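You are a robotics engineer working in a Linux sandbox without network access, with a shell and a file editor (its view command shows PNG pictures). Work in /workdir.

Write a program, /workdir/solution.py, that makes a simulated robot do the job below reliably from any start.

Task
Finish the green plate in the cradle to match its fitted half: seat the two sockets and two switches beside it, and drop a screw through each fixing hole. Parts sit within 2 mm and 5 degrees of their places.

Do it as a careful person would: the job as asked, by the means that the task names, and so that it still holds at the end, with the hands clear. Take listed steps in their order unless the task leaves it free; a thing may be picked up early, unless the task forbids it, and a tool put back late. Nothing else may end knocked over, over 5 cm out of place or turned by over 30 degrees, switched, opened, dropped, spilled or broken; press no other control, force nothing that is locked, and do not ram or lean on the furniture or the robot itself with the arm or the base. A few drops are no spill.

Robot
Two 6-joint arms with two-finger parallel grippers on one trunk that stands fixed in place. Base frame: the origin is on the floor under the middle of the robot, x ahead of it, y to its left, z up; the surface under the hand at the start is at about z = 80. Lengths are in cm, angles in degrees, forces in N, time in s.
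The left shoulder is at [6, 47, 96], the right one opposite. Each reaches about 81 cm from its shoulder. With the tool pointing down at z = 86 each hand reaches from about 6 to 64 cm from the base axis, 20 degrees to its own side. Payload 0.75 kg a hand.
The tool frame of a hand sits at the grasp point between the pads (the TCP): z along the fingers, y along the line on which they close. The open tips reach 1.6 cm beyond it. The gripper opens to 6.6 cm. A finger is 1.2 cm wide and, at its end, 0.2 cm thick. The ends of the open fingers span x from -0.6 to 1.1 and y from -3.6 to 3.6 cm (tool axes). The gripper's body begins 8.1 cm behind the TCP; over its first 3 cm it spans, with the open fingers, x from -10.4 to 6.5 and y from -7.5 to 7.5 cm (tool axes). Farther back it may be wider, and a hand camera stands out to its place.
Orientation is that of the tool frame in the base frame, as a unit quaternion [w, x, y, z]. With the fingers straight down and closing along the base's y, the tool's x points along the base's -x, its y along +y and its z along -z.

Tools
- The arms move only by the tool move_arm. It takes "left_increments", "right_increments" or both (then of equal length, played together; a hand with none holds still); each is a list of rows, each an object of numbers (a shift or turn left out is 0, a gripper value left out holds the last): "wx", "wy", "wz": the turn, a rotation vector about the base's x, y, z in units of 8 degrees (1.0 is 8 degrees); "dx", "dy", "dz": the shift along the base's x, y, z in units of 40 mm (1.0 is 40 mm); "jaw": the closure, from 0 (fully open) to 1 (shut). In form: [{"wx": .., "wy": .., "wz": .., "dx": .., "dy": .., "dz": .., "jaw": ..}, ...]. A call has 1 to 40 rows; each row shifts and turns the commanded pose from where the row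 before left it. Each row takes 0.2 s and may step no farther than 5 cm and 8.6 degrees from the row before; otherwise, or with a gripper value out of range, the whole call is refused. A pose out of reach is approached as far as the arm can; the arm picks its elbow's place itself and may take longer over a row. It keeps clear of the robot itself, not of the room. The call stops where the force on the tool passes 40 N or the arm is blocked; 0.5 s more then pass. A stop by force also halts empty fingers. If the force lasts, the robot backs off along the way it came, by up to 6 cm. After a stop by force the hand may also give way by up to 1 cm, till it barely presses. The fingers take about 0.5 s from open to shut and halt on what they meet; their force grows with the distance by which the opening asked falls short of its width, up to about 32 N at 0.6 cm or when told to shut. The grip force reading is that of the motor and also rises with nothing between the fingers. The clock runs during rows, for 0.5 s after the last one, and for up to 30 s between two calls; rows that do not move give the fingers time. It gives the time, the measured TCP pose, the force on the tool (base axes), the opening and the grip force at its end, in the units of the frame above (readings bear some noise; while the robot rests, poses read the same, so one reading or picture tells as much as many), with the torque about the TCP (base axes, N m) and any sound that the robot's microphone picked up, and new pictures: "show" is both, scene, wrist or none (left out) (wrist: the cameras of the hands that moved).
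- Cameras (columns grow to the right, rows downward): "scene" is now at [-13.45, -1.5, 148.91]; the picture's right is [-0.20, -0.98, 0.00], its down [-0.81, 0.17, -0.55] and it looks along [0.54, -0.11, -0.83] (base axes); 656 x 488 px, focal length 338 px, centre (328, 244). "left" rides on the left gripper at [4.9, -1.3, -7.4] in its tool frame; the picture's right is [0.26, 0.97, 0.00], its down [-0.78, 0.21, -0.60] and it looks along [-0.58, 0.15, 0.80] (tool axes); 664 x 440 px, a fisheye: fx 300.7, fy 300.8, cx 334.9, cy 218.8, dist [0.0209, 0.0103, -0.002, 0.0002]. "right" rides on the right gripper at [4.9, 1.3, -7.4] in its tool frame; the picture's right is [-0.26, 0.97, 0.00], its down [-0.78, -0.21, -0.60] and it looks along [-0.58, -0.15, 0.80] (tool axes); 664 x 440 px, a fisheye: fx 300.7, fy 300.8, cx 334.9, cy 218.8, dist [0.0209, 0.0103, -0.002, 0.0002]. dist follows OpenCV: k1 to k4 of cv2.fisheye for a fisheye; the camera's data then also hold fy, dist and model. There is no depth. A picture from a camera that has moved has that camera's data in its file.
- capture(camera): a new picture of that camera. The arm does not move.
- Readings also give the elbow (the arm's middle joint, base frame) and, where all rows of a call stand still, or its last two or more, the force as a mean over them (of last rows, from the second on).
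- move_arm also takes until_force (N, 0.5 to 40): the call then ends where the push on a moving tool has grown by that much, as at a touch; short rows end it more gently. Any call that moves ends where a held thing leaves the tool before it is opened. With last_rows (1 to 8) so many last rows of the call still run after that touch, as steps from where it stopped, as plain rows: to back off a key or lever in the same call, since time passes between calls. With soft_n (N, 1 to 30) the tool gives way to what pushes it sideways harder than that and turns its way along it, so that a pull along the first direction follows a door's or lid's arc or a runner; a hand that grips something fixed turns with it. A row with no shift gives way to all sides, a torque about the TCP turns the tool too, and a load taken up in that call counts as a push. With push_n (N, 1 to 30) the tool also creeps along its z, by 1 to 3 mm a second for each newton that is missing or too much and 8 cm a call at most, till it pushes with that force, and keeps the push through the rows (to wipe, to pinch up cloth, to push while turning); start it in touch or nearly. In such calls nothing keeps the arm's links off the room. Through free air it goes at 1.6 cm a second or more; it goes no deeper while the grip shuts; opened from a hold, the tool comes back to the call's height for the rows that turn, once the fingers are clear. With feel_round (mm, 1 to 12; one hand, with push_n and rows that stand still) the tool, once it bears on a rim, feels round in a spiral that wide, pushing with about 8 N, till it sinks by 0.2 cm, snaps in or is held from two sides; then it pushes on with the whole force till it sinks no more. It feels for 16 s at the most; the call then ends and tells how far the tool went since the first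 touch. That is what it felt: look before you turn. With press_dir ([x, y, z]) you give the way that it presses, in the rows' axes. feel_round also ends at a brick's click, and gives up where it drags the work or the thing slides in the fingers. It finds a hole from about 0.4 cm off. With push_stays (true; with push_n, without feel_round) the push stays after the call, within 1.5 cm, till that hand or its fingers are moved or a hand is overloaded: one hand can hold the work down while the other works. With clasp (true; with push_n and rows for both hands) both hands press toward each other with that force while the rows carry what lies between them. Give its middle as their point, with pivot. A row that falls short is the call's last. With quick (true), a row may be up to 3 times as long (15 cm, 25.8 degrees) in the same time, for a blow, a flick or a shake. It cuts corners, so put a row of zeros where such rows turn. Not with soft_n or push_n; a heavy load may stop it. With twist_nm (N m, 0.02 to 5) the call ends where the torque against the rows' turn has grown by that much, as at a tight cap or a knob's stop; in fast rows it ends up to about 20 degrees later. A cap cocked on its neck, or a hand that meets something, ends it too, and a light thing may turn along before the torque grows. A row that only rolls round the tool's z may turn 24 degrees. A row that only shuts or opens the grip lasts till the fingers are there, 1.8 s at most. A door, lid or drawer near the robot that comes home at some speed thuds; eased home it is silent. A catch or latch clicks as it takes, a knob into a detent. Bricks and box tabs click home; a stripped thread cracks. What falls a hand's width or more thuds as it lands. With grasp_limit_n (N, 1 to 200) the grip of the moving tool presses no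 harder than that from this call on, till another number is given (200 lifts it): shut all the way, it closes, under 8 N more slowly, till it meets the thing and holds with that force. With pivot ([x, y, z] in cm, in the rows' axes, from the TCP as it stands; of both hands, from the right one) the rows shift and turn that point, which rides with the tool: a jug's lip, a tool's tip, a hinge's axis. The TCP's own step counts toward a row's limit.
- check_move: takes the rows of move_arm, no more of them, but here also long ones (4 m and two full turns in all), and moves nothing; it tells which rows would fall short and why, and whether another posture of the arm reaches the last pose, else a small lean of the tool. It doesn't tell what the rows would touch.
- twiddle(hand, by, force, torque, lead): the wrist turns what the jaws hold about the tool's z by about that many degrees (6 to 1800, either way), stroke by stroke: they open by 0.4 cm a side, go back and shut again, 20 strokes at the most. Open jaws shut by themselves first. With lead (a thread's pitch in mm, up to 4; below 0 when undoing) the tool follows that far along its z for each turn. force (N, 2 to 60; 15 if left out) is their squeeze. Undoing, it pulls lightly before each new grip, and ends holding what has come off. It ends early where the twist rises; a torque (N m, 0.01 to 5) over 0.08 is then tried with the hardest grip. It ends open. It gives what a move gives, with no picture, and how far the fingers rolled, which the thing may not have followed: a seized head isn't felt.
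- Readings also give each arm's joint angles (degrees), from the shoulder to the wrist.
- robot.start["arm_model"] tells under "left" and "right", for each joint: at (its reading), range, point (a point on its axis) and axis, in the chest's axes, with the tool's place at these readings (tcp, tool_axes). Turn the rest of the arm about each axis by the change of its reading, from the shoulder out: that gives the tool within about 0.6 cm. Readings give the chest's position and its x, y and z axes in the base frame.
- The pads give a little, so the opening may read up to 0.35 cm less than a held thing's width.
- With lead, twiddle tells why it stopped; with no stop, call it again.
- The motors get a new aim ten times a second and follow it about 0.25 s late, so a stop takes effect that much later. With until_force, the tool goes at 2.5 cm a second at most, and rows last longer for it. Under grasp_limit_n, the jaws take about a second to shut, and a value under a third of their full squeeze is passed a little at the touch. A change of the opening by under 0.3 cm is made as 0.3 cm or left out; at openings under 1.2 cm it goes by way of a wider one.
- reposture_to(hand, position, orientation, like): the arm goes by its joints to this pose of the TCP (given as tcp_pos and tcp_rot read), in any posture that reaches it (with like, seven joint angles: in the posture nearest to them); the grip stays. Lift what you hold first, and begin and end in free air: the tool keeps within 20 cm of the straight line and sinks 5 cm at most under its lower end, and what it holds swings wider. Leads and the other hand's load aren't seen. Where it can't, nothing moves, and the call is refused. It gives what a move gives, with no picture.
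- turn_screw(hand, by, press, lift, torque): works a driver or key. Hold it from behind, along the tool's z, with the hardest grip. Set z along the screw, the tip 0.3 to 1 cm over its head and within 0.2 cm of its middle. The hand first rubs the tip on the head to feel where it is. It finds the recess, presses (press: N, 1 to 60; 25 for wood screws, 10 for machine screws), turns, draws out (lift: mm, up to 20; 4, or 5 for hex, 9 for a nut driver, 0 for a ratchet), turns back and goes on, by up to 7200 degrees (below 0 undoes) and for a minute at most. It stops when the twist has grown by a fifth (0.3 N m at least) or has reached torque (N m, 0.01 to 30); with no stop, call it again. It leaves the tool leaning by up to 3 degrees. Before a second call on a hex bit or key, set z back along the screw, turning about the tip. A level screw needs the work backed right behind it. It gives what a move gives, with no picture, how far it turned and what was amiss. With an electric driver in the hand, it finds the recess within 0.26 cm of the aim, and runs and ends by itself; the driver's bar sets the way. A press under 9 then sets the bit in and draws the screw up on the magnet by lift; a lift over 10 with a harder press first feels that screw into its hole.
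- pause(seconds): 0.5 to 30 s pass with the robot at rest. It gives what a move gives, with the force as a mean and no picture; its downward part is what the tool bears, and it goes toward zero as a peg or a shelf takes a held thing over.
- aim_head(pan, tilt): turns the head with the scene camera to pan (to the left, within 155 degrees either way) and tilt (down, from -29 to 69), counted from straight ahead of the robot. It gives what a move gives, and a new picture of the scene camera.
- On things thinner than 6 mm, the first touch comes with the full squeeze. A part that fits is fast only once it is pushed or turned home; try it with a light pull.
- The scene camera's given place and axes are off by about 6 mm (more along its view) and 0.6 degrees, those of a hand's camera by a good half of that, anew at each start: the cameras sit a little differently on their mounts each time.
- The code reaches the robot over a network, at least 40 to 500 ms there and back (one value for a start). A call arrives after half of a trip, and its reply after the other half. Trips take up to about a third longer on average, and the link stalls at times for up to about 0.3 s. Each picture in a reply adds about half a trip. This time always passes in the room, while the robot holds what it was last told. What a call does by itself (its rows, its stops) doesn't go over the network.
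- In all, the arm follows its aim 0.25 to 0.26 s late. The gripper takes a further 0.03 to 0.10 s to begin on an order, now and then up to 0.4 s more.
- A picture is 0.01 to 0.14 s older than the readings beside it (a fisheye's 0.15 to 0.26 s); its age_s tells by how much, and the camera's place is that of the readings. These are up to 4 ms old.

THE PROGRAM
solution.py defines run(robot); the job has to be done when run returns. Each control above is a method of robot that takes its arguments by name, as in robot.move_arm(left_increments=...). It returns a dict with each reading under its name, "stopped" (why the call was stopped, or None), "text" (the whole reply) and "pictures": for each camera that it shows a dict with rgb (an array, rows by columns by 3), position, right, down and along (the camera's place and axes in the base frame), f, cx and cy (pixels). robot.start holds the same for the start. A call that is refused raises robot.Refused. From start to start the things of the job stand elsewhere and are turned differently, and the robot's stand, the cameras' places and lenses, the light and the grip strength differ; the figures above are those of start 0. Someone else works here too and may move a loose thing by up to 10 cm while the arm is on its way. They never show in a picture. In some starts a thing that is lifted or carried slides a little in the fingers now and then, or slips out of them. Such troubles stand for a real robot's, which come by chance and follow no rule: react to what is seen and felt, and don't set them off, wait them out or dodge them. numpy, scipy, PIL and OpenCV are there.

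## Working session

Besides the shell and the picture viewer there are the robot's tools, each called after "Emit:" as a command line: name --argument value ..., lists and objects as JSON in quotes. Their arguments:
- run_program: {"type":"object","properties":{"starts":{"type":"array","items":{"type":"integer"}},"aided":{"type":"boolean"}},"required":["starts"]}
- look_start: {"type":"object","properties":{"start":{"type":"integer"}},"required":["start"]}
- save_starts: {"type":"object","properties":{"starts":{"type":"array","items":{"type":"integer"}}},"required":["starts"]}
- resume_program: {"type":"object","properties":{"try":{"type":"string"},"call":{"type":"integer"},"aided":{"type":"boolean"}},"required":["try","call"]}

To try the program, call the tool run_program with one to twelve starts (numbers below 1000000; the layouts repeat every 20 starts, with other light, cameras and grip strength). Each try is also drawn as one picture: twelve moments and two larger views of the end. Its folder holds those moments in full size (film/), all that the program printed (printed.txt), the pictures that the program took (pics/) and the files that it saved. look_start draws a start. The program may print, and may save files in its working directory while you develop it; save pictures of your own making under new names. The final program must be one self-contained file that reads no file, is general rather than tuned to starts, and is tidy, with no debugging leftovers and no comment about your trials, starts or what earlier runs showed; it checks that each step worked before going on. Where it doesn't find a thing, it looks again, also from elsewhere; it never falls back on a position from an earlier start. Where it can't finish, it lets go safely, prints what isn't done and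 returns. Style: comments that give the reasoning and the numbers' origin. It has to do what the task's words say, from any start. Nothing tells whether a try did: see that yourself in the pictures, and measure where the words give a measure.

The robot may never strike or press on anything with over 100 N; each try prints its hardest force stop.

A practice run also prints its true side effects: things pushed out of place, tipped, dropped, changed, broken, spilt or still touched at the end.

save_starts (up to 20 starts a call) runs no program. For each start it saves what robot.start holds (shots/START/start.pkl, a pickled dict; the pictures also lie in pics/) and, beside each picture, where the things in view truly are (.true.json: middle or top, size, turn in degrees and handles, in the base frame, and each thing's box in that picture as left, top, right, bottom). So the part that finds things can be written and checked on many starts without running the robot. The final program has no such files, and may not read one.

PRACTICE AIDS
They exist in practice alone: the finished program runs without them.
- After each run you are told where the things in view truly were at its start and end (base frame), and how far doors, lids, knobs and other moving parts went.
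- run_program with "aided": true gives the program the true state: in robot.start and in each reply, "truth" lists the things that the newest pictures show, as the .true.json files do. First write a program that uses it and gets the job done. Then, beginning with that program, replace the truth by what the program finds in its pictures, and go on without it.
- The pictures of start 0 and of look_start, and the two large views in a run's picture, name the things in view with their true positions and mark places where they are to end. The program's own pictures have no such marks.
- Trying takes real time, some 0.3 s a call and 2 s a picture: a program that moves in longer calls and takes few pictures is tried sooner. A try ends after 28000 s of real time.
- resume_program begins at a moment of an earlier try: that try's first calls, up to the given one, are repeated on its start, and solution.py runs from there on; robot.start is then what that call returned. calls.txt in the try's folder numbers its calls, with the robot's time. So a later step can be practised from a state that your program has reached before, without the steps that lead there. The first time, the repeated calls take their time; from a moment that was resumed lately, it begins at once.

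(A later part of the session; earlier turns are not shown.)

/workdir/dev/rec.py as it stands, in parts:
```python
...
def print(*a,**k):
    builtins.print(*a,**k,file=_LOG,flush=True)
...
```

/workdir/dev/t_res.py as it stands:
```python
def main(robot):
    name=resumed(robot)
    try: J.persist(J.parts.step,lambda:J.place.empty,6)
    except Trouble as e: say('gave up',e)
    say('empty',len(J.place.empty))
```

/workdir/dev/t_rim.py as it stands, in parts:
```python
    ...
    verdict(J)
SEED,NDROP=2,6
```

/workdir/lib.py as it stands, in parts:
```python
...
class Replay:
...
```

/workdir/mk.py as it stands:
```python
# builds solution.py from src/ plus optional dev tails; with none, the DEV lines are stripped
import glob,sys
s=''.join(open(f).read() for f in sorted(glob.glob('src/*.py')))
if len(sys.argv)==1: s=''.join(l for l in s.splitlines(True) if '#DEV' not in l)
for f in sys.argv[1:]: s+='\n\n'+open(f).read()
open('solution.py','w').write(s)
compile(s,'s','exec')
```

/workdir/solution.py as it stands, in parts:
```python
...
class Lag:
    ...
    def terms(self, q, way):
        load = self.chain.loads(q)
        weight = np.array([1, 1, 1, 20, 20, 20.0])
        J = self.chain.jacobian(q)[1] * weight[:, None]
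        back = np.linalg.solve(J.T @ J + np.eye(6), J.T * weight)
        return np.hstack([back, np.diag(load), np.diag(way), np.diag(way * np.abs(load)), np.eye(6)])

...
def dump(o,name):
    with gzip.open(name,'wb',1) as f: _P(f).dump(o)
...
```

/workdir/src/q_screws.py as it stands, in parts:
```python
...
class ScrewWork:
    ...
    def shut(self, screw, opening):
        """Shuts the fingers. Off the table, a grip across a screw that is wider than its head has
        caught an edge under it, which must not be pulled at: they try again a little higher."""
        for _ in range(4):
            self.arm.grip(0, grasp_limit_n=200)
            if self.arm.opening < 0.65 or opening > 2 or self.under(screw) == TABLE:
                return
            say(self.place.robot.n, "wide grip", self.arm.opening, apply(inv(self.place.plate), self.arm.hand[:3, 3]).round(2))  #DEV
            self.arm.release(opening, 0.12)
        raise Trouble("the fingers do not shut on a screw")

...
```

Emit:
resume_program --try "057_start1011" --call 166 --aided true

```text
start 1011: the program ran to its end; ended at 1750 s after 575 calls; force stops 0; side effects: none; picture: runs/062_start1011/film.png
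truly, at the start (base frame, cm): six amp socket middle [40.5, 1.6, 81.0], turned -103.0 degrees; fixing screw middle [24.6, -37.2, 80.9], turned -73.0 degrees; piano switch middle [26.6, 7.3, 81.2], turned 6.0 degrees; fixing screw middle [25.0, -51.1, 80.9], turned -12.0 degrees; piano switch middle [45.6, 14.8, 81.2], turned -120.0 degrees; fixing screw middle [43.4, -41.4, 80.2], turned -62.0 degrees; six amp socket middle [25.9, -3.1, 81.0], turned 54.0 degrees; half-fitted plate middle [37.8, -20.0, 82.4], turned -90.0 degrees
truly, at the end (base frame, cm): six amp socket middle [37.7, -31.6, 82.3], turned -90.0 degrees; fixing screw middle [35.5, -31.6, 82.6], turned 44.0 degrees; fixing screw middle [35.4, -28.1, 82.6], turned -161.0 degrees; piano switch middle [37.7, -25.8, 82.5], turned 91.0 degrees; fixing screw middle [40.0, -25.8, 82.6], turned 109.0 degrees; fixing screw middle [40.0, -28.1, 82.6], turned 94.0 degrees; piano switch middle [37.7, -28.1, 82.5], turned -90.0 degrees; fixing screw middle [40.1, -31.6, 82.6], turned -51.0 degrees; fixing screw middle [40.0, -22.4, 82.6], turned 113.0 degrees; six amp socket middle [37.7, -22.4, 82.3], turned -90.0 degrees; fixing screw middle [35.4, -22.4, 82.6], turned -169.0 degrees; fixing screw middle [35.4, -25.9, 82.6], turned 140.0 degrees; half-fitted plate middle [37.8, -20.0, 82.4], turned -90.0 degrees; cover plate middle [56.8, -38.4, 80.1], turned 164.0 degrees; upturned back box middle [75.1, -7.6, 82.3], turned -143.0 degrees; fan regulator knob middle [79.5, -14.7, 86.4], turned to 0.0 degrees (shut 0.0, open 240.0)
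truly, parts that move: fan regulator knob turns from 0 (shut) to 240 (open) degrees: 0 at the start, 0 to 0 on the way, 0 at the end; red fan regulator board second rocker turns from -8 (shut) to 8 (open) degrees: -8 at the start, -8 to -8 on the way, -8 at the end
057_start1011_166 [-0.01  0.01 -0.03]
22 DROP
26 a screw is not down in its hole
38 review 8 [] [(0.59, [0.3, -15.8, 0.3])]
  true [([-0.8, -15.8, 0.3], 85)]
45 wide grip 1.2 [  0.64 -15.78   0.04]
49 wide grip 1.2 [  0.58 -15.77   0.07]
53 wide grip 1.2 [  0.47 -15.75   0.09]
105 DROP
109 a screw is not down in its hole
121 review 7 [] [(0.65, [-1.0, -14.6, 0.3])]
  true [([-2.0, -14.9, 0.2], 90)]
182 DROP
186 a screw is not down in its hole
198 review 6 [] [(0.63, [-0.2, -16.2, 0.3])]
  true [([-1.3, -16.0, 0.3], 84)]
257 DROP
261 a screw is not down in its hole
273 review 5 [] [(0.56, [-0.4, -14.2, 0.3])]
  true [([-0.0, -14.5, 0.2], 85)]
320 DROP
324 a screw is not down in its hole
336 review 4 [] [(0.59, [1.4, -15.5, 0.3])]
  true [([0.3, -15.4, 0.3], 85)]
383 DROP
387 a screw is not down in its hole
399 review 3 [] [(0.61, [-1.2, -15.6, 0.3])]
  true [([-0.8, -15.5, 0.3], 85)]
477 the fingers missed a screw
  true []
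527 no loose screw was in view
  true []
VERDICT OK
```

```bash
cd /workdir && cp st/final_058.py solution.py && sed -i 's/self.arm.release(opening, 0.12)/self.arm.release(opening, 0.2)/' src/q_screws.py && grep -v "settle\|look " runs/062_start1011/log.txt | awk '/===== 4[4-9][0-9]/{p=1} p' | cut -c1-220 | head -90
```

```text
===== 463 0 1
inspect 469 [(0.66, 1, [43.7, -48.2, 80.3])]
grasp [ 43.73 -48.18  80.28] True cost 20 1.6 1 axis [ 1.   -0.    0.09] room 3.53
  seen 0.66 [0. 0. 0.]
  gripped 0.0 [-0.06 -0.11 -0.28]
Trying again: the fingers missed a screw.
===== 480 0 1
inspect 486 []
===== 486 0 1
inspect 492 []
screws [(0.67, 1, [42.3, -58.6, 80.3]), (0.36, 0, [36.7, -51.4, 83.1]), (0.35, 0, [21.0, -20.6, 81.7]), (0.33, 1, [26.6, -68.4, 80.3])]
  state -2.33 2.3 dot -0.16 width 0.58
  state -2.33 -2.3 dot 0.0 width 0.6
  state -2.33 -2.3 dot -0.05 width 0.58
  state -2.33 -2.3 dot -0.12 width 0.5
  state -5.85 2.3 dot -0.13 width 0.58
  state -5.85 -2.3 dot -0.06 width 0.6
  state -5.85 -2.3 dot 0.03 width 0.58
  state -5.85 -2.3 dot -0.02 width 0.56
  state -8.11 2.3 dot -0.18 width 0.6
  state -8.11 2.3 dot -0.06 width 0.52
  state -8.11 -2.3 dot -0.08 width 0.6
  state -8.11 -2.3 dot -0.01 width 0.54
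  state -11.63 2.3 dot -0.17 width 0.5
  state -11.63 2.3 dot -0.15 width 0.6
  state -11.63 2.3 dot -0.07 width 0.54
  state -11.63 -2.3 dot 0.7 width 0.34
  state -11.63 -2.3 dot 0.72 width 0.32
Trying again: no loose screw was in view.
===== 527 0 1
inspect 533 [(0.78, 1, [42.2, -58.6, 80.3])]
grasp [ 42.24 -58.55  80.28] True cost 20 1.6 1 axis [ 1.   -0.    0.09] room 5.52
  seen 0.86 [-0.   -0.03  0.  ]
  gripped 0.42 [ 0.17 -0.08 -0.25]
  straighten from 85 tilt 40 at [ 0.  -6.9  0.3] 13
  held 553 [ 0.32  0.   -0.18] slant 21.0 lean -1.5 score 334 tip moved [ 0.18 -0.04  0.06]
  hole [-0.09  0.01 -0.  ] 0.99
  peck 557 [-0.   -0.03 -0.15]
    on [-0.04 -0.05 -0.45]
    on [ 0.11 -0.09 -0.69]
    on [ 0.04 -0.05 -0.89]
  state -11.63 -2.3 dot -0.24 width 0.62
  state -2.33 2.3 dot -0.01 width 0.54
  state -2.33 -2.3 dot -0.02 width 0.64
  state -2.33 -2.3 dot -0.02 width 0.54
  state -2.33 -2.3 dot -0.13 width 0.48
  state -5.85 2.3 dot -0.11 width 0.58
  state -5.85 -2.3 dot -0.08 width 0.58
  state -5.85 -2.3 dot 0.01 width 0.56
  state -5.85 -2.3 dot 0.03 width 0.5
  state -8.11 2.3 dot -0.12 width 0.54
  state -8.11 2.3 dot -0.12 width 0.6
  state -8.11 -2.3 dot -0.06 width 0.6
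  state -8.11 -2.3 dot -0.05 width 0.56
  state -11.63 2.3 dot -0.16 width 0.52
  state -11.63 2.3 dot -0.2 width 0.6
  state -11.63 2.3 dot -0.11 width 0.58
  state -11.63 -2.3 dot -0.03 width 0.56
  state -11.63 -2.3 dot 0.0 width 0.54
plate [(np.float32(0.76), array([ 38.161, -19.261]))]
screw socket -2.33 2.3 [np.float64(-0.25), np.float64(-0.25)]
screw socket -2.33 -2.3 [np.float64(-0.25), np.float64(-0.25), np.float64(-0.25)]
screw switch -5.85 2.3 [np.float64(-0.25), np.float64(-0.25)]
screw switch -5.85 -2.3 [np.float64(-0.25), np.float64(-0.25), np.float64(-0.25)]
screw switch -8.11 2.3 [np.float64(-0.25), np.float64(-0.25)]
screw switch -8.11 -2.3 [np.float64(-0.25), np.float64(-0.25), np.float64(-0.25)]
screw socket -11.63 2.3 [np.float64(-0.25), np.float64(-0.25), np.float64(-0.25)]
screw socket -11.63 -2.3 [np.float64(-0.25), np.float64(-0.25), np.float64(-0.25)]
cpu 77 MB 465
```

```bash
cd /workdir && sed -i 's/SEED,NDROP=2,6/SEED,NDROP=3,6/' dev/t_rim.py && python3 mk.py dev/rec.py dev/t_full.py dev/state.py dev/t_res.py dev/t_rim.py && cat dev/t_stray.py
```

```text
# after t_res.py: lets screws fall on the plate and takes the review's pictures
def main(robot):
    name=resumed(robot);S=J.screws;W=J.place;S.missed=[];rng=np.random.default_rng(SEED)
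    _insert=ScrewWork.insert;done=set()
    def insert(self,slot,x):
        if len(done)>=NDROP or (slot,x) in done: return _insert(self,slot,x)
        done.add((slot,x))
        at=apply(W.plate,(x*rng.uniform(.75,.85),slot[1]+rng.uniform(-.5,.5),FLANGE+.05))
        T=self.plumb(at);R=turn(turn(Z,rng.uniform(0,360))@X,14)
        T=pose(R@T[:3,:3],at+R@(T[:3,3]-at))
        self.arm.line(shifted(T,Z),T);say(robot.n,'DROP');return True
    ScrewWork.insert=insert
    _review=ScrewWork.review
    def review(self):
        _review(self)
        say('  true',[(apply(inv(W.plate),t['centre']).round(1).tolist(),t['tilt']) for t in robot.truth if t['name']=='fixing screw' and (t['tilt']>12 or t['centre'][2]>82.8) and np.abs(apply(inv(W.plate),t['centre'])+7*Y).max()<11])
    ScrewWork.review=review
    try:
        for _ in range(3):
            J.persist(S.step,lambda:S.open,16);S.review()
            if not S.open: break
    except Trouble as e: say('gave up',e)
    verdict(J)
SEED,NDROP=1,6
```

Emit:
resume_program --try "057_start1013" --call 225 --aided true

```text
start 1013: the program ran to its end; ended at 2451 s after 860 calls; force stops 0; side effects: none; picture: runs/063_start1013/film.png
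truly, at the start (base frame, cm): six amp socket middle [41.4, 2.2, 81.0], turned 91.0 degrees; fixing screw middle [34.7, -33.1, 80.9], turned -65.0 degrees; fixing screw middle [28.7, -35.0, 80.9], turned -32.0 degrees; piano switch middle [33.6, 11.3, 81.2], turned -57.0 degrees; piano switch middle [56.9, 10.0, 81.2], turned -168.0 degrees; fixing screw middle [41.3, -42.3, 81.7], turned -90.0 degrees; fixing screw middle [44.9, -46.0, 80.9], turned 124.0 degrees; six amp socket middle [33.4, 2.4, 81.0], turned -38.0 degrees; half-fitted plate middle [42.8, -20.0, 82.4], turned -90.0 degrees
truly, at the end (base frame, cm): six amp socket middle [42.7, -31.6, 82.3], turned -90.0 degrees; fixing screw middle [40.5, -22.3, 82.6], turned 165.0 degrees; fixing screw middle [40.4, -28.1, 82.6], turned 49.0 degrees; piano switch middle [42.7, -25.8, 82.5], turned -90.0 degrees; fixing screw middle [40.5, -25.8, 82.6], turned -93.0 degrees; fixing screw middle [40.4, -31.6, 82.6], turned -83.0 degrees; piano switch middle [42.7, -28.1, 82.5], turned 91.0 degrees; fixing screw middle [45.1, -22.3, 82.6], turned -122.0 degrees; fixing screw middle [45.0, -25.8, 82.6], turned -167.0 degrees; six amp socket middle [42.8, -22.3, 82.3], turned -90.0 degrees; fixing screw middle [45.0, -31.6, 82.6], turned 62.0 degrees; fixing screw middle [45.0, -28.1, 82.6], turned -80.0 degrees; half-fitted plate middle [42.8, -20.0, 82.4], turned -90.0 degrees; cover plate middle [61.8, -38.3, 80.1], turned 163.0 degrees; upturned back box middle [80.1, -7.7, 82.3], turned -143.0 degrees; fan regulator knob middle [84.5, -14.7, 86.4], turned to 0.0 degrees (shut 0.0, open 240.0)
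truly, parts that move: fan regulator knob turns from 0 (shut) to 240 (open) degrees: 0 at the start, 0 to 0 on the way, 0 at the end; red fan regulator board second rocker turns from -8 (shut) to 8 (open) degrees: -8 at the start, -8 to -8 on the way, -8 at the end; red fan regulator board first rocker turns from -8 (shut) to 8 (open) degrees: -8 at the start, -8 to -8 on the way, -8 at the end
057_start1013_225 [-0.08  0.   -0.02]
23 DROP
27 a screw is not down in its hole
39 review 8 [] [(0.57, [-0.9, -15.5, 0.3])]
  true [([-1.0, -15.3, 0.3], 85)]
92 DROP
96 a screw is not down in its hole
108 review 7 [] [(0.58, [-1.3, -16.2, 0.3])]
  true [([0.1, -16.0, 0.3], 85)]
155 DROP
159 a screw is not down in its hole
171 review 6 [] [(0.59, [1.6, -15.9, 0.3])]
  true [([1.3, -15.7, 0.3], 85)]
178 wide grip 1.19 [  1.84 -15.79   0.04]
182 wide grip 1.19 [  1.79 -15.82   0.09]
186 wide grip 1.19 [  1.71 -15.79   0.09]
230 DROP
234 a screw is not down in its hole
246 review 5 [] [(0.62, [-0.6, -15.8, 0.3])]
  true [([-0.8, -15.5, 0.3], 85)]
252 wide grip 1.19 [ -0.22 -15.79   0.07]
296 DROP
300 a screw is not down in its hole
312 review 4 [] [(0.56, [1.3, -15.8, 0.3])]
  true [([1.1, -15.6, 0.3], 85)]
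318 wide grip 1.16 [  1.62 -15.77   0.06]
362 DROP
366 a screw is not down in its hole
  true []
  true []
523 a screw does not go into its hole
730 the fingers missed a screw
  true []
773 no loose screw was in view
793 the right arm stopped in row 25 (right hand): the held thing left the tool
837 a screw is not down in its hole
  true []
  true []
VERDICT OK
```

```bash
cd /workdir && cp st/final_058.py solution.py && grep -v "settle\|look \|  state" runs/063_start1013/log.txt | awk '/===== 36[0-9]/{p=1} p' | cut -c1-200 | head -230
```

```text
===== 366 0 3
inspect 372 []
===== 378 0 3
grasp [ 33.89 -56.53  81.65] False cost 2 1.6 1 axis [0.34 0.   0.94] room 3.56
  seen 0.86 [0.06 0.   0.  ]
  gripped 0.41 [ 0.48  0.09 -0.25]
  held 398 [ 0.5   0.   -0.24] slant 17.7 lean 3.5 score 346 tip moved [-0.06  0.1   0.04]
  hole [ 0.04 -0.09 -0.  ] 0.73
  peck 405 [ 0.42 -0.08  0.2 ]
  peck 411 [0.29 0.01 0.09]
  held 418 [ 0.45  0.   -0.26] slant 21.7 lean 3.5 score 379 tip moved [ 0.06  0.   -0.06]
  hole [ 0.02 -0.08 -0.  ] 0.68
  peck 425 [0.24 0.06 0.15]
  peck 431 [ 0.07 -0.09  0.15]
  held 438 [ 0.42  0.   -0.28] slant 22.7 lean 2.0 score 382 tip moved [ 0.   -0.04 -0.02]
  hole [ 0.09 -0.18 -0.  ] 0.65
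  peck 445 [ 0.37 -0.06  0.22]
  peck 451 [ 0.24 -0.05  0.04]
  held 458 [ 0.42  0.   -0.28] slant 22.7 lean 2.0 score 382 tip moved [0. 0. 0.]
  hole [ 0.03 -0.07 -0.  ] 0.66
  peck 465 [ 0.39 -0.09  0.12]
  peck 471 [ 0.25 -0.01  0.01]
  held 478 [ 0.42  0.   -0.28] slant 23.7 lean 2.0 score 383 tip moved [ 0.03  0.   -0.01]
  hole [ 0.02 -0.16 -0.  ] 0.64
  peck 485 [0.23 0.01 0.07]
  peck 491 [ 0.23 -0.07  0.22]
  held 498 [ 0.45  0.   -0.26] slant 21.7 lean 2.0 score 379 tip moved [-0.03  0.    0.04]
  hole [ 0.03 -0.08 -0.  ] 0.67
  peck 505 [0.22 0.04 0.06]
  peck 511 [0.19 0.07 0.19]
Trying again: a screw does not go into its hole.
===== 523 0 3
inspect 529 [(0.77, 1, [37.1, -58.1, 80.3])]
===== 529 0 3
grasp [ 33.43 -46.08  81.65] False cost 2 1.6 1 axis [0.34 0.   0.94] room 1.86
  seen 0.97 [ 0.04 -0.04  0.  ]
  gripped 0.41 [ 0.04 -0.23 -0.37]
  held 549 [ 0.07 -0.   -0.36] slant 21.9 lean -8.3 score 305 tip moved [ 0.08 -0.25 -0.02]
  hole [-0.05 -0.04  0.  ] 1.0
  peck 556 [ 0.24 -0.06 -0.06]
    on [ 0.45 -0.02 -0.02]
  peck 563 [ 0.04 -0.04 -0.1 ]
    on [ 0.28 -0.01 -0.24]
    on [ 0.27 -0.   -0.44]
    on [ 0.32  0.04 -0.51]
  held 573 [-0.03  0.   -0.41] slant 41.9 lean -4.9 score 353 tip moved [ 0.4   0.1  -0.35]
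  straighten from 42 tilt 50 at [-0.  -6.7  0.3] 48
  held 586 [-0.03  0.   -0.41] slant 15.0 lean -5.0 score 258 tip moved [-0.14 -0.15  0.04]
  hole [0.08 0.05 0.  ] 1.0
  peck 593 [0.23 0.04 0.02]
  peck 599 [-0.05 -0.09  0.01]
  held 606 [ 0.1   0.   -0.34] slant 8.0 lean -6.4 score 251 tip moved [-0.07 -0.04  0.11]
  hole [0.09 0.07 0.  ] 0.99
  peck 613 [ 0.29 -0.1   0.06]
  peck 619 [ 0.02  0.03 -0.06]
    on [ 0.12 -0.05 -0.29]
    on [ 0.03 -0.12 -0.48]
    on [-0.14 -0.16 -0.62]
    on [ 0.07 -0.11 -0.79]
===== 627 0 2
inspect 633 [(0.75, 1, [37.1, -58.1, 80.3])]
grasp [ 37.07 -58.14  80.28] True cost 20 1.6 1 axis [ 1.   -0.    0.09] room 3.66
  seen 0.79 [ 0.03 -0.    0.  ]
  gripped 0.44 [ 0.38 -0.11 -0.16]
  straighten from 86 tilt 50 at [-0.  -6.8  0.7] 18
  held 661 [ 0.48  0.   -0.11] slant 10.0 lean -1.5 score 330 tip moved [-0.19 -0.04  0.12]
  hole [ 0.07 -0.03 -0.  ] 0.75
  peck 668 [ 0.06 -0.   -0.05]
    on [ 0.08 -0.02 -0.33]
    on [ 0.12  0.04 -0.46]
    on [ 0.05  0.03 -0.59]
    on [ 0.1   0.07 -0.65]
  peck 678 [ 0.14  0.04 -0.1 ]
    on [ 0.1   0.07 -0.27]
    on [ 0.16 -0.01 -0.4 ]
    on [-0.    0.01 -0.6 ]
    on [ 0.18  0.03 -0.69]
  held 689 [ 0.48  0.   -0.11] slant 17.0 lean -1.5 score 368 tip moved [ 0.2   0.   -0.05]
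  hole [ 0.06 -0.03 -0.  ] 0.76
  peck 696 [-0.02  0.11 -0.17]
    on [ 0.01  0.06 -0.5 ]
    on [ 0.06  0.02 -0.62]
    on [-0.12  0.03 -0.92]
===== 703 0 1
inspect 709 []
inspect 715 []
inspect 722 [(0.35, 1, [34.7, -19.5, 80.3])]
grasp [ 34.68 -19.49  80.28] True cost 20 1.6 1 axis [ 1.   -0.    0.09] room 1.08
  seen 0.35 [0. 0. 0.]
  gripped 0.0 [ 0.04  0.04 -0.17]
Trying again: the fingers missed a screw.
===== 733 0 1
inspect 739 []
===== 739 0 1
screws [(0.48, 1, [53.9, -31.4, 80.3]), (0.38, 1, [34.6, -19.5, 80.3]), (0.36, 0, [41.1, -51.6, 83.1]), (0.34, 1, [31.4, -68.8, 80.3])]
Trying again: no loose screw was in view.
===== 773 0 1
inspect 779 [(0.74, 1, [55.3, -32.0, 80.3])]
grasp [ 55.31 -31.96  80.28] True cost 20 1.6 1 axis [1.   0.   0.09] room 5.72
  seen 0.73 [ 0.05 -0.07  0.  ]
  gripped 0.44 [ 0.29 -0.12  0.  ]
  straighten from 86 tilt 50 at [-0.  -6.6  0.8] 14
Trying again: the right arm stopped in row 25 (right hand): the held thing left the tool.
===== 796 0 1
inspect 802 [(0.58, 1, [39.2, -55.3, 80.3])]
===== 802 0 1
grasp [ 39.18 -55.27  80.28] True cost 20 1.6 1 axis [ 1.   -0.    0.09] room 2.18
  seen 0.56 [-0. -0.  0.]
  gripped 0.44 [ 0.14 -0.1  -0.22]
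  straighten from 85 tilt 50 at [-0.  -6.6  0.5] 18
  held 824 [ 0.21  0.   -0.18] slant 22.0 lean 1.5 score 327 tip moved [0.13 0.04 0.02]
  hole [ 0.1  -0.02 -0.  ] 0.79
  peck 831 [-0.11  0.02 -0.26]
    on [-0.07  0.07 -0.7 ]
    on [-0.22 -0.07 -1.  ]
Trying again: a screw is not down in its hole.
===== 837 0 1
inspect 843 []
plate [(np.float32(0.76), array([ 43.882, -19.751]))]
screw socket -2.33 2.3 [np.float64(-0.25), np.float64(-0.25), np.float64(-0.25)]
screw socket -2.33 -2.3 [np.float64(-0.25), np.float64(-0.25), np.float64(-0.25)]
screw switch -5.85 2.3 [np.float64(-0.25), np.float64(-0.25), np.float64(-0.25)]
screw switch -5.85 -2.3 [np.float64(-0.25), np.float64(-0.25), np.float64(-0.25)]
screw switch -8.11 2.3 [np.float64(-0.25), np.float64(-0.25)]
screw switch -8.11 -2.3 [np.float64(-0.25), np.float64(-0.25), np.float64(-0.25)]
screw socket -11.63 2.3 [np.float64(-0.25), np.float64(-0.25), np.float64(-0.25)]
screw socket -11.63 -2.3 [np.float64(-0.25), np.float64(-0.25), np.float64(-0.25)]
cpu 99 MB 467
```

```bash
cd /workdir && grep "peck" runs/063_start1013/log.txt | head -12; grep -v "  state" runs/063_start1013/log.txt | awk '/===== 378/{p=1} p' | cut -c1-200 | head -70; grep -h peck runs/056_start1013/log.txt runs/056_start1013/printed.txt runs/057_start1013/log.txt
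```

```text
  peck 66 [ 0.04 -0.03 -0.17]
  peck 133 [ 0.12 -0.08 -0.14]
  peck 209 [-0.02 -0.   -0.18]
  peck 272 [-0.13 -0.03 -0.22]
  peck 339 [ 0.06 -0.07 -0.25]
  peck 405 [ 0.42 -0.08  0.2 ]
  peck 411 [0.29 0.01 0.09]
  peck 425 [0.24 0.06 0.15]
  peck 431 [ 0.07 -0.09  0.15]
  peck 445 [ 0.37 -0.06  0.22]
  peck 451 [ 0.24 -0.05  0.04]
  peck 465 [ 0.39 -0.09  0.12]
===== 378 0 3
grasp [ 33.89 -56.53  81.65] False cost 2 1.6 1 axis [0.34 0.   0.94] room 3.56
   look 380 right True 92 0.96 [0.08 0.04 0.07]
  seen 0.86 [0.06 0.   0.  ]
   settle 0 [-1.09  0.25 -1.02] -1.2
   settle 1 [-0.81  0.2  -0.65] -1.5
   settle 2 [-0.83  0.01 -0.63] -0.8
   settle 3 [-0.66  0.32 -0.53] -1.2
   settle 4 [-0.51  0.08 -0.38] -1.1
   settle 5 [-0.5   0.05 -0.4 ] -0.9
   settle 0 [-0.16  0.02 -0.35] -3.4
   settle 1 [-0.39  0.   -0.31] -4.1
   settle 2 [-0.36  0.14 -0.34] -4.1
   settle 3 [-0.39 -0.06 -0.28] -1.7
  gripped 0.41 [ 0.48  0.09 -0.25]
   look 394 right True 35 1.0 [-0.1   0.01 -0.04]
   look 396 right True 31 1.0 [ 0.03 -0.07 -0.09]
   look 398 right True 62 1.0 [0.05 0.08 0.14]
  held 398 [ 0.5   0.   -0.24] slant 17.7 lean 3.5 score 346 tip moved [-0.06  0.1   0.04]
   look 400 right True 22 0.96 [-0.07 -0.01 -0.04]
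  hole [ 0.04 -0.09 -0.  ] 0.73
   settle 0 [-0.51 -0.37 -0.7 ] -1.5
   settle 1 [-0.31 -0.22 -0.35] -2.6
   settle 2 [-0.45 -0.32 -0.34] 0.0
   settle 3 [-0.38 -0.18 -0.27] -1.0
  peck 405 [ 0.42 -0.08  0.2 ]
   settle 0 [-0.33 -0.3  -0.21] -2.6
   settle 1 [-0.46 -0.24 -0.2 ] -2.0
   settle 2 [-0.2  -0.18 -0.21] -2.0
   settle 3 [-0.16 -0.07 -0.19] -1.8
  peck 411 [0.29 0.01 0.09]
   look 414 right True 31 1.0 [ 0.05 -0.1  -0.12]
   look 416 right True 28 1.0 [-0.    0.1   0.13]
   look 418 right True 60 1.0 [-0.05 -0.04 -0.03]
  held 418 [ 0.45  0.   -0.26] slant 21.7 lean 3.5 score 379 tip moved [ 0.06  0.   -0.06]
   look 420 right True 18 0.95 [ 0.    0.04 -0.01]
  hole [ 0.02 -0.08 -0.  ] 0.68
   settle 0 [-0.58 -0.46 -0.49] -0.4
   settle 1 [-0.43 -0.3  -0.39] -1.5
   settle 2 [-0.32 -0.3  -0.28] 0.4
   settle 3 [-0.27 -0.01 -0.12] -1.1
  peck 425 [0.24 0.06 0.15]
   settle 0 [-0.54  0.09 -0.29] -1.4
   settle 1 [-0.5  -0.09 -0.24] 0.2
   settle 2 [-0.35 -0.06 -0.12] 0.2
   settle 3 [-0.15 -0.09 -0.08] -2.0
  peck 431 [ 0.07 -0.09  0.15]
   look 434 right True 24 1.0 [ 0.1  -0.05 -0.02]
   look 436 right True 23 0.96 [-0.06  0.05  0.03]
   look 438 right True 51 0.94 [ 0.05 -0.07  0.04]
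  held 438 [ 0.42  0.   -0.28] slant 22.7 lean 2.0 score 382 tip moved [ 0.   -0.04 -0.02]
   look 440 right False 0 0 [0. 0. 0.]
  hole [ 0.09 -0.18 -0.  ] 0.65
   settle 0 [-0.52 -0.24 -0.46] -0.2
   settle 1 [-0.32 -0.08 -0.23] -1.8
   settle 2 [-0.23  0.03 -0.26] -4.6
   settle 3 [-0.22 -0.13 -0.24] -1.6
  peck 445 [ 0.37 -0.06  0.22]
   settle 0 [-0.48 -0.13 -0.18] -2.4
   settle 1 [-0.43 -0.09 -0.14] -2.3
   settle 2 [-0.4  -0.24 -0.28] -0.1
   settle 3 [-0.21 -0.2  -0.26] -1.2
  peck 451 [ 0.24 -0.05  0.04]
   look 454 right True 25 0.96 [-0.09  0.06 -0.04]
   look 456 right True 24 1.0 [ 0.04  0.04 -0.09]
   look 458 right True 52 0.96 [-0.02 -0.    0.14]
  held 458 [ 0.42  0.   -0.28] slant 22.7 lean 2.0 score 382 tip moved [0. 0. 0.]
   look 460 right True 19 0.95 [ 0.02  0.   -0.02]
  hole [ 0.03 -0.07 -0.  ] 0.66
   settle 0 [-0.37 -0.19 -0.41] -3.3
  peck 249 [ 0.06  0.03 -0.17]
  peck 273 [-0.11 -0.06 -0.24]
  peck 298 [-0.09 -0.03 -0.24]
  peck 305 [-0.    0.08 -0.29]
  peck 328 [-0.11 -0.06 -0.22]
  peck 354 [-0.06  0.06 -0.2 ]
  peck 380 [ 0.1   0.03 -0.14]
  peck 405 [-0.11 -0.03 -0.21]
  peck 433 [-0.    0.09 -0.1 ]grep: runs/056_start1013/log.txt: No such file or directory
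grep: runs/056_start1013/printed.txt: No such file or directory
```

```bash
cd /workdir && grep -v "  state" runs/063_start1013/log.txt | awk '/===== 34[0-9]/{p=1} p' | cut -c1-200 | head -40; cat dev/rec.py | head -70; sed -n 575,612p runs/063_start1013/calls.txt | cut -c1-200
```

```text
===== 346 0 3
grasp [ 28.1  -35.25  81.65] False cost 2 1.6 1 axis [0.34 0.   0.94] room 7.08
   look 348 right True 82 0.94 [-0.03 -0.05 -0.01]
  seen 0.93 [ 0.06 -0.04  0.  ]
   settle 0 [-0.19 -0.02 -0.13] 0.3
   settle 1 [-0.03 -0.07 -0.08] 2.2
   settle 0 [-0.12 -0.01 -0.07] -2.4
  gripped 0.44 [ 0.15 -0.02 -0.47]
   look 355 right True 25 0.96 [0.04 0.03 0.01]
   look 357 right True 24 1.0 [ 0.01 -0.01  0.02]
   look 359 right True 49 1.0 [-0.03  0.04 -0.02]
  held 359 [ 0.26 -0.   -0.42] slant 20.1 lean -1.5 score 333 tip moved [ 0.11 -0.04  0.05]
   look 361 right True 53 0.88 [-0.14  0.08 -0.2 ]
   look 366 right False 0 0 [ 0. -0.  0.]
Trying again: a screw is not down in its hole.
===== 366 0 3
   look 368 right True 103 0.99 [ 0.16 -0.08  0.18]
   look 370 right True 113 0.97 [-0.02 -0.04  0.03]
   look 372 right True 121 0.98 [-0.02 -0.   -0.03]
inspect 372 []
   look 374 right True 88 0.98 [0.05 0.02 0.01]
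   look 376 right True 98 0.98 [-0.02 -0.    0.01]
   look 378 right True 98 0.98 [-0.02 -0.01 -0.02]
===== 378 0 3
grasp [ 33.89 -56.53  81.65] False cost 2 1.6 1 axis [0.34 0.   0.94] room 3.56
   look 380 right True 92 0.96 [0.08 0.04 0.07]
  seen 0.86 [0.06 0.   0.  ]
   settle 0 [-1.09  0.25 -1.02] -1.2
   settle 1 [-0.81  0.2  -0.65] -1.5
   settle 2 [-0.83  0.01 -0.63] -0.8
   settle 3 [-0.66  0.32 -0.53] -1.2
   settle 4 [-0.51  0.08 -0.38] -1.1
   settle 5 [-0.5   0.05 -0.4 ] -0.9
   settle 0 [-0.16  0.02 -0.35] -3.4
   settle 1 [-0.39  0.   -0.31] -4.1
   settle 2 [-0.36  0.14 -0.34] -4.1
   settle 3 [-0.39 -0.06 -0.28] -1.7
  gripped 0.41 [ 0.48  0.09 -0.25]
   look 394 right True 35 1.0 [-0.1   0.01 -0.04]
   look 396 right True 31 1.0 [ 0.03 -0.07 -0.09]
import pickle, time, traceback
np.set_printoptions(precision=3,suppress=True,linewidth=200)
class Recorder:
    def __init__(s,robot):
        s.r=robot;s.start=robot.start;s.Refused=robot.Refused;s.f=open('rec.pkl','wb');s.put('start',{},robot.start);s.truth=robot.start.get('truth',[]);s.n=0
    def put(s,name,kw,r):
        r=dict(r);r['pictures']={k:{**p,'rgb':cv2.imencode('.png',np.asarray(p['rgb'],np.uint8),[cv2.IMWRITE_PNG_COMPRESSION,1])[1]} for k,p in r.get('pictures',{}).items()}
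        if s.f.tell()>3e7: s.f=open(f'rec_{s.n:04d}.pkl','wb')
        pickle.dump((name,kw,r),s.f);s.f.flush()
    def __getattr__(s,name):
        def f(**kw):
            r=getattr(s.r,name)(**kw);s.n+=1;s.put(name,kw,r);s.truth=r.get('truth',[]);return r
        return f
_run=run
def run(robot):
    if type(robot).__name__=='Replay': return main(robot)
    R=Recorder(robot);t=time.process_time()
    try: main(R)
    except Exception: traceback.print_exc()
    finally:
        import resource
        print('cpu',round(time.process_time()-t),'MB',resource.getrusage(0).ru_maxrss>>10)
import builtins
_LOG=open('log.txt','w')
def print(*a,**k):
    builtins.print(*a,**k,file=_LOG,flush=True)
say=builtins.print
575 1313.8 s move_arm
576 1316.1 s move_arm
577 1317.5 s move_arm
578 1320.5 s move_arm
579 1324.4 s move_arm
580 1324.5 s capture
581 1327.1 s move_arm
582 1327.2 s capture
583 1330.4 s move_arm
584 1330.6 s capture
585 1333.4 s move_arm
586 1333.5 s capture
587 1337.3 s move_arm
588 1338.6 s move_arm
589 1339.8 s move_arm
590 1342.6 s move_arm
591 1342.8 s capture
592 1351.2 s move_arm
593 1351.4 s capture
594 1356.7 s move_arm
595 1356.8 s capture
596 1362.1 s move_arm
597 1362.2 s capture
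598 1368.1 s move_arm
599 1368.2 s capture
600 1371.7 s move_arm
601 1371.8 s capture
602 1375.2 s move_arm
603 1375.3 s capture
604 1381.3 s move_arm
605 1381.4 s capture
606 1384.6 s move_arm
607 1387.1 s move_arm
608 1389.3 s move_arm
609 1391.5 s move_arm
610 1393.8 s move_arm
611 1395.8 s move_arm
612 1398.3 s move_arm
```

```bash
cd /workdir && cat rp.py mk.py; ls runs/063_start1013; ls runs/*/rec.pkl | wc -l; ls -d runs/*/rec.pkl; nproc
```

```text
exec(open('lib.py').read())
R=Replay(sys.argv[1]);S=(sys.argv+['right'])[4]
for n in range(int(sys.argv[2]),int(sys.argv[3])+1):
    k,kw,r=R.log[n]
    if k!='move_arm' or S+'_increments' not in kw: continue
    rows=kw[S+'_increments'];d=np.cumsum([[4*w[a] for a in('dx','dy','dz')] for w in rows],0)
    print(n,len(rows),'cmd',d[-1].round(2),'minz',d[:,2].min().round(2),r[S+'_tcp_pos'],r[S+'_force'],r[S+'_opening'],r[S+'_joint angles'][:4],(r['stopped'] or '')[:60])
# builds solution.py from src/ plus optional dev tails; with none, the DEV lines are stripped
import glob,sys
s=''.join(open(f).read() for f in sorted(glob.glob('src/*.py')))
if len(sys.argv)==1: s=''.join(l for l in s.splitlines(True) if '#DEV' not in l)
for f in sys.argv[1:]: s+='\n\n'+open(f).read()
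open('solution.py','w').write(s)
compile(s,'s','exec')
calls.txt
film
film.png
log.txt
looks.pkl
pics
printed.txt
rec.pkl
rec_0224.pkl
rec_0457.pkl
rec_0744.pkl
solution.py
47
runs/047_start161/rec.pkl
runs/047_start163/rec.pkl
runs/047_start164/rec.pkl
runs/047_start167/rec.pkl
runs/047_start169/rec.pkl
runs/047_start171/rec.pkl
runs/047_start174/rec.pkl
runs/047_start178/rec.pkl
runs/048_start163/rec.pkl
runs/049_start163/rec.pkl
runs/050_start167/rec.pkl
runs/051_start169/rec.pkl
runs/052_start180/rec.pkl
runs/052_start182/rec.pkl
runs/052_start183/rec.pkl
runs/052_start185/rec.pkl
runs/052_start186/rec.pkl
runs/052_start188/rec.pkl
runs/052_start192/rec.pkl
runs/052_start193/rec.pkl
runs/053_start184/rec.pkl
runs/053_start194/rec.pkl
runs/053_start195/rec.pkl
runs/053_start196/rec.pkl
runs/053_start197/rec.pkl
runs/053_start198/rec.pkl
runs/053_start199/rec.pkl
runs/054_start197/rec.pkl
runs/054_start199/rec.pkl
runs/054_start281/rec.pkl
runs/054_start282/rec.pkl
runs/054_start283/rec.pkl
runs/054_start284/rec.pkl
runs/054_start285/rec.pkl
runs/054_start286/rec.pkl
runs/057_start1001/rec.pkl
runs/057_start1002/rec.pkl
runs/057_start1009/rec.pkl
runs/057_start1011/rec.pkl
runs/057_start1013/rec.pkl
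runs/057_start404/rec.pkl
runs/057_start405/rec.pkl
runs/059_start1011/rec.pkl
runs/060_start1011/rec.pkl
runs/061_start1011/rec.pkl
runs/062_start1011/rec.pkl
runs/063_start1013/rec.pkl
2
```

```bash
cd /workdir && cat lib.py; python3 rp.py runs/063_start1013 359 384
```

```text
import glob,pickle,time,sys,os
for _f in sorted(glob.glob('/workdir/src/*.py')): exec(compile(open(_f).read(),_f,'exec'))
np.set_printoptions(precision=3,suppress=True,linewidth=200)
def save(n,im): cv2.imwrite(n,np.clip(im,0,255).astype(np.uint8)[...,::-1] if im.ndim==3 else np.clip(im,0,255).astype(np.uint8))
def d6(d): return np.r_[d[:3],np.degrees(d[3:])].round(2)
def ortho(v,x0,x1,y0,y1,z,c):
    g=np.dstack(np.meshgrid(np.arange(y0,y1,c),np.arange(x0,x1,c)))
    return sample(v.rgb,v.project(np.dstack([g[...,1],g[...,0],np.full(g.shape[:2],z)])))
def cal(n=47):
    L=pickle.load(open('runs/006_start0/log.pkl','rb'))[:n]
    lens={s:Lens([d for d in L if d['side']==s][0]['pictures'][s]) for s in ('left','right')}
    V=[]
    for d,T in zip(L,pickle.load(open('cal/T.pkl','rb'))):
        v=View(d['pictures'][d['side']],lens[d['side']]);v.T=T;v.d=d;v.pattern,v.is_cloth=cloth_pattern(v);V.append(v)
    return V
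def grid(im,x0,y0,c,step=1):
    im=np.ascontiguousarray(im)
    for k in range(-100,100,step):
        u=int(round((k-y0)/c));v=int(round((k-x0)/c))
        if 0<=u<im.shape[1]: im[:8,u]=0;cv2.putText(im,str(k),(u+2,18),0,.35,(0,0,0))
        if 0<=v<im.shape[0]: im[v,:8]=0;cv2.putText(im,str(k),(9,v+4),0,.35,(0,0,0))
    return im
def tiles(items,cols,size=400,out='m.png'):
    T=[]
    for it in items:
        im,(u,v),r=it[:3]
        M=np.array([[2*r/size,0,u-r+r/size],[0,2*r/size,v-r+r/size]])
        t=cv2.warpAffine(np.asarray(im,np.float32),M,(size,size),flags=cv2.INTER_CUBIC|cv2.WARP_INVERSE_MAP)
        if t.ndim==2: t=np.dstack([t]*3)
        t=np.ascontiguousarray(np.clip(t,0,255).astype(np.uint8))
        if len(it)>3: cv2.putText(t,str(it[3]),(3,14),0,.5,(0,0,0),3);cv2.putText(t,str(it[3]),(3,14),0,.5,(255,255,0))
        for pts,col in zip(it[4:],[(255,0,0),(0,0,255),(0,255,255)]):
            for p in np.reshape(pts,(-1,2)):
                q=(p-[u-r,v-r])*size/(2*r)-.5
                if np.abs(q).max()<5000: cv2.circle(t,(int(q[0]*16),int(q[1]*16)),20,col,-1,cv2.LINE_AA,4)
        T.append(t)
    while len(T)%cols: T.append(T[0]*0)
    save(out,np.vstack([np.hstack(T[i:i+cols]) for i in range(0,len(T),cols)]))
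from scipy.optimize import least_squares
def fitpar(model,x,views,reaches=(5,3,2,2),f=.4):
    """model(x,view)-> list of (image,world outline,contrast,free)"""
    x=np.array(x,float)
    for r in reaches:
        M=[[find_edges(v,im,o,r,c,fr) for im,o,c,fr in model(x,v)] for v in views]
        def res(x):
            return np.concatenate([((m[0]-v.project(o[:,0]))*m[1]).sum(1)[m[3]] for v,Ms in zip(views,M) for m,(im,o,c,fr) in zip(Ms,model(x,v))])
        s=least_squares(res,x,loss='cauchy',f_scale=f,max_nfev=10);x=s.x
    print('n',len(s.fun),'med',np.median(np.abs(s.fun)))
    return x
def tool(d,s):
    q=d[s+'_tcp_rot'];return pose(Rotation.from_quat([*q[1:],q[0]]).as_matrix(),d[s+'_tcp_pos'])
def readlog(f):
    f=open(f,'rb');L=[]
    try:
        while 1: L.append(pickle.load(f))
    except Exception: pass
    return L[0] if isinstance(L[0],list) else L
class Done(BaseException): pass
class Replay:
    replaying=True
    class Refused(Exception): pass
    def __init__(s,d):
        s.log=[e for f in sorted(glob.glob(sorted(glob.glob(f'/workdir/runs/{d}*/'))[0]+'rec*.pkl')) for e in readlog(f)];s.name=d;s.n=0;s.start=s.get(0);s.truth=s.start.get('truth',[])
    def get(s,n):
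        r=dict(s.log[n][2]);r['pictures']={k:{**p,'rgb':cv2.imdecode(p['rgb'],1)} for k,p in r['pictures'].items()};return r
    def __getattr__(s,name):
        def f(**kw):
            s.n+=1
            if s.n>=len(s.log) or s.log[s.n][0]!=name: raise Done(f'{s.n} {name}')
            r=s.get(s.n);s.truth=r.get('truth',[]);return r
        return f
import io,contextlib
def truths(R,name,upto=None):
    T=[]
    for n,k,r in R.log[:upto]:
        for t in r.get('truth',[]):
            if t['name']==name and all(np.linalg.norm(np.subtract(t['centre'],u['centre']))>.4 for u in T): T.append(t)
    return T
def quiet(): return contextlib.redirect_stdout(io.StringIO())
def sight_tile(view,T,S,label,r=120,c=None):
    good,bad=[],[]
    for v,im,o,con,fr in S:
        o=placed(T,o);uv,ac,seen,found=find_edges(v,im,o,2,con,fr);p=v.project(o[:,0]);ok=found&(np.linalg.norm(uv-p,axis=1)<1)
        good+=list(p[ok]);bad+=list(p[seen&~ok])
    return (view.rgb,view.project(T[None,:3,3])[0] if c is None else c,r,label,bad,good)
def play(d,tail,hook=None):
    R=Replay(d);g=globals();g['R']=R;exec(open(tail).read(),g)
    try:
        with open('/tmp/log.txt','w') as f,contextlib.redirect_stdout(f): main(R)
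    except (Done,Trouble) as e: print('end',repr(e))
say=lambda *a:print(*a,file=sys.stderr)
def surveyed(d):
    global R,J,W
    R=Replay(d);J=Job(R);W=J.place
    with quiet(): V=W.survey();J.screws.spot(V)
    return V
_lenses={}
def looks(d):
    return readlog(f'/workdir/runs/{d}/looks.pkl')
def view_of(R,l):
    p=R.get(l['n'])['pictures'][l['side']];k=(R.name,l['side'])
    if k not in _lenses: _lenses.clear();_lenses[k]=Lens(p)
    v=View(p,_lenses[k]);v.T=l['T'];v.opening=l['opening']
    v.free=np.float32(~grown(finger_mask(v.lens,l['mount'],l['opening']),3)&(v.lens.all_rays[...,2]>.5));return vTraceback (most recent call last):
  File "/workdir/rp.py", line 2, in <module>
    R=Replay(sys.argv[1]);S=(sys.argv+['right'])[4]
  File "<string>", line 63, in __init__
IndexError: list index out of range
```

```bash
cd /workdir && python3 rp.py 063_start1013 357 386; python3 - <<'EOF'
exec(open('/workdir/lib.py').read())
R=Replay('063_start1013')
for n in (360,362,363,364,365,367): print(n,R.log[n][2]['text'][:500],'\n')
EOF
```

```text
358 12 cmd [ 4.45 -0.51  0.97] minz -0.13 [46.21, -31.0, 88.89] [-1.3, -0.8, -0.1] 0.44 [22.5, 9.6, 0.0, 115.9] 
360 17 cmd [-4.01 -3.6  -3.82] minz -4.34 [44.38, -34.15, 88.8] [9.3, 4.0, -1.7] 0.44 [20.1, 1.8, 0.0, 135.0] 
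362 13 cmd [-2.06  4.02 -0.31] minz -0.9 [42.02, -30.4, 88.42] [0.7, 1.6, -3.1] 0.44 [26.4, 3.1, 0.0, 144.7] 
363 3 cmd [ 0.79 -0.44  1.4 ] minz 1.4 [43.11, -30.71, 90.21] [3.7, 1.6, 2.1] 0.44 [26.4, 3.2, 0.0, 145.6] 
364 3 cmd [0. 0. 0.] minz 0.0 [43.13, -30.83, 90.24] [4.0, 1.5, 3.0] 1.63 [26.5, 3.2, 0.0, 145.7] 
365 11 cmd [0.95 0.7  4.01] minz 1.4 [43.82, -29.93, 93.55] [0.7, -0.2, -4.8] 1.63 [26.7, 0.2, 0.0, 145.1] 
367 37 cmd [10.09  7.53  0.23] minz -0.66 [53.91, -22.76, 93.46] [-6.7, -5.2, -2.1] 6.6 [35.5, 28.2, 0.0, 78.3] 
369 22 cmd [-2.47 -6.26 -3.41] minz -4.2 [51.39, -28.7, 90.32] [1.3, 0.9, 0.1] 6.6 [22.9, 29.5, 0.0, 77.7] 
371 22 cmd [-1.41 -5.43 -1.25] minz -2.0 [49.84, -34.22, 89.05] [-7.1, -0.7, -2.3] 6.6 [9.6, 28.0, 0.0, 84.5] 
373 23 cmd [-2.38 10.66  0.71] minz -0.03 [47.69, -23.71, 89.92] [-5.1, -5.0, -0.6] 6.6 [31.1, 30.5, 0.0, 77.0] 
375 13 cmd [-0.18 -5.73  0.52] minz -0.2 [47.23, -29.33, 90.03] [-2.5, -1.6, -3.3] 6.6 [24.3, 25.2, 0.0, 85.7] 
377 13 cmd [-1.74 -4.44 -0.37] minz -1.0 [45.55, -33.59, 90.06] [-0.8, 0.5, -1.6] 6.6 [19.7, 20.2, 0.0, 93.7] 
379 21 cmd [-10.97 -21.35  -3.51] minz -3.98 [34.61, -54.66, 86.88] [-3.3, 1.7, -2.7] 2.99 [-25.1, -8.4, 0.0, 144.6] 
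381 11 cmd [ 0.04 -2.08 -1.48] minz -1.96 [34.5, -56.68, 85.37] [-2.9, 1.5, -1.2] 1.6 [-25.9, -5.3, 0.0, 144.7] 
382 9 cmd [-0.11 -0.13 -0.39] minz -0.72 [34.4, -56.75, 84.93] [-0.8, 2.7, -1.5] 1.6 [-25.9, -4.4, 0.0, 144.7] 
383 8 cmd [-0.02  0.05 -0.2 ] minz -0.7 [34.5, -56.89, 84.95] [-2.2, -2.0, -0.8] 1.6 [-25.6, -4.2, 0.0, 144.3] 
384 8 cmd [-0.16 -0.08 -0.19] minz -0.68 [34.3, -56.65, 84.76] [-0.9, 3.3, -1.2] 1.6 [-25.9, -4.1, 0.0, 144.7] 
385 8 cmd [-0.03 -0.09 -0.1 ] minz -0.59 [34.28, -56.88, 84.59] [-4.6, 2.1, -1.1] 1.6 [-25.8, -3.7, 0.0, 144.5] 
386 7 cmd [ 0.   -0.05 -0.04] minz -0.52 [34.25, -56.93, 84.6] [-4.3, 3.7, -0.9] 1.6 [-26.1, -3.6, 0.0, 144.5] 
360 time_s: 1333.4
left_tcp_pos: [33.57, 47.35, 100.71]
left_tcp_rot: [0.0, 0.006, 1.0, 0.009]
left_force: [3.1, -0.3, -0.5]
left_wrist_torque: [0.05, -0.06, -0.02]
left_opening: 6.56
left_grip_force: 0.1
left_joint angles: [0.1, -14.7, 0.0, 115.9, -1.1, 78.8, -0.5]
left_elbow: [4.22, 46.99, 126.51]
right_tcp_pos: [44.38, -34.15, 88.8]
right_tcp_rot: [0.348, -0.162, 0.923, 0.032]
right_force: [9.3, 4.0, -1.7]
right_wrist_torque: [-0.17, 0.08, -0.03]
right_opening: 0.44
right_grip_force: 32.1
right_j 

362 time_s: 1337.3
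left_tcp_pos: [33.57, 47.35, 100.71]
left_tcp_rot: [0.0, 0.006, 1.0, 0.009]
left_force: [2.3, -0.4, 0.6]
left_wrist_torque: [0.01, -0.04, -0.04]
left_opening: 6.56
left_grip_force: 0.0
left_joint angles: [0.1, -14.7, 0.0, 115.9, -1.1, 78.8, -0.5]
left_elbow: [4.22, 46.99, 126.51]
right_tcp_pos: [42.02, -30.4, 88.42]
right_tcp_rot: [0.444, -0.169, 0.876, 0.09]
right_force: [0.7, 1.6, -3.1]
right_wrist_torque: [-0.04, -0.22, 0.05]
right_opening: 0.44
right_grip_force: 31.6
right_joi 

363 time_s: 1338.6
left_tcp_pos: [33.57, 47.35, 100.71]
left_tcp_rot: [0.0, 0.006, 1.0, 0.009]
left_force: [2.4, 0.0, -0.1]
left_mean force: [2.29, -0.05, 0.06]
left_wrist_torque: [0.03, -0.04, -0.01]
left_opening: 6.56
left_grip_force: 0.0
left_joint angles: [0.1, -14.7, 0.0, 115.9, -1.1, 78.8, -0.5]
left_elbow: [4.22, 46.99, 126.51]
right_tcp_pos: [43.11, -30.71, 90.21]
right_tcp_rot: [0.5, -0.168, 0.846, 0.078]
right_force: [3.7, 1.6, 2.1]
right_mean force: [4.26, 0.77, 1.53]
right_wrist_torque:  

364 time_s: 1339.8
left_tcp_pos: [33.57, 47.35, 100.71]
left_tcp_rot: [0.0, 0.006, 1.0, 0.009]
left_force: [3.1, 0.3, 0.5]
left_mean force: [2.47, -0.19, 0.13]
left_wrist_torque: [0.01, -0.03, -0.03]
left_opening: 6.56
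left_grip_force: 0.2
left_joint angles: [0.1, -14.7, 0.0, 115.9, -1.1, 78.8, -0.5]
left_elbow: [4.22, 46.99, 126.51]
right_tcp_pos: [43.13, -30.83, 90.24]
right_tcp_rot: [0.501, -0.166, 0.846, 0.075]
right_force: [4.0, 1.5, 3.0]
right_mean force: [3.35, -0.1, 2.93]
right_wrist_torque: 

365 time_s: 1342.6
left_tcp_pos: [33.57, 47.35, 100.71]
left_tcp_rot: [0.0, 0.006, 1.0, 0.009]
left_force: [2.4, -0.6, 0.6]
left_wrist_torque: [-0.02, -0.05, -0.01]
left_opening: 6.56
left_grip_force: 0.0
left_joint angles: [0.1, -14.7, 0.0, 115.9, -1.1, 78.8, -0.5]
left_elbow: [4.22, 46.99, 126.51]
right_tcp_pos: [43.82, -29.93, 93.55]
right_tcp_rot: [0.546, -0.174, 0.815, 0.089]
right_force: [0.7, -0.2, -4.8]
right_wrist_torque: [0.07, -0.03, -0.01]
right_opening: 1.63
right_grip_force: 0.0
right_ 

367 time_s: 1351.2
left_tcp_pos: [33.57, 47.35, 100.71]
left_tcp_rot: [0.0, 0.006, 1.0, 0.009]
left_force: [1.5, -0.1, 0.2]
left_wrist_torque: [0.06, -0.07, -0.06]
left_opening: 6.56
left_grip_force: 0.0
left_joint angles: [0.1, -14.7, 0.0, 115.9, -1.1, 78.8, -0.5]
left_elbow: [4.22, 46.99, 126.51]
right_tcp_pos: [53.91, -22.76, 93.46]
right_tcp_rot: [-0.087, 0.696, -0.676, 0.226]
right_force: [-6.7, -5.2, -2.1]
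right_wrist_torque: [0.09, -0.06, 0.11]
right_opening: 6.6
right_grip_force: 0.0
right_j 
```

```bash
mkdir -p /tmp/rp && cd /workdir && cat > lagrec.py <<'EOF'
import sys,os
src=open('/workdir/lib.py').read()
exec(src)
_Replay,_Done=Replay,Done
for d in sys.argv[1:]:
    os.makedirs('/tmp/rp/'+d,exist_ok=True);os.chdir('/tmp/rp/'+d)
    g={'__name__':'sol'};exec(open(f'/workdir/runs/{d}/solution.py').read(),g);g['say']=lambda *a:None
    R=_Replay(d);L=[];old=g['Lag'].learn
    def learn(s,q,way,command,travelled):
        L.append((R.n,float(s.chain.shoulder[1]),s.terms(q,way),way.copy(),command-q,travelled,s.causes.copy(),s.doubt.copy() if len(L)<2 else None));old(s,q,way,command,travelled)
    g['Lag'].learn=learn
    try: g['run'](R)
    except _Done as e: print('end',e)
    print(d,R.n,len(R.log),len(L));pickle.dump(L,open(f'/tmp/rp/{d}.pkl','wb'))
EOF
(python3 lagrec.py 063_start1013 062_start1011 057_start1001 057_start1002 > /tmp/a1.txt 2>&1 &) ; python3 lagrec.py 057_start1009 057_start1011 057_start404 057_start405; cat /tmp/a1.txt
```

```text
057_start1009 630 631 310
057_start1011 416 417 206
057_start404 487 488 242
057_start405 458 459 230
```

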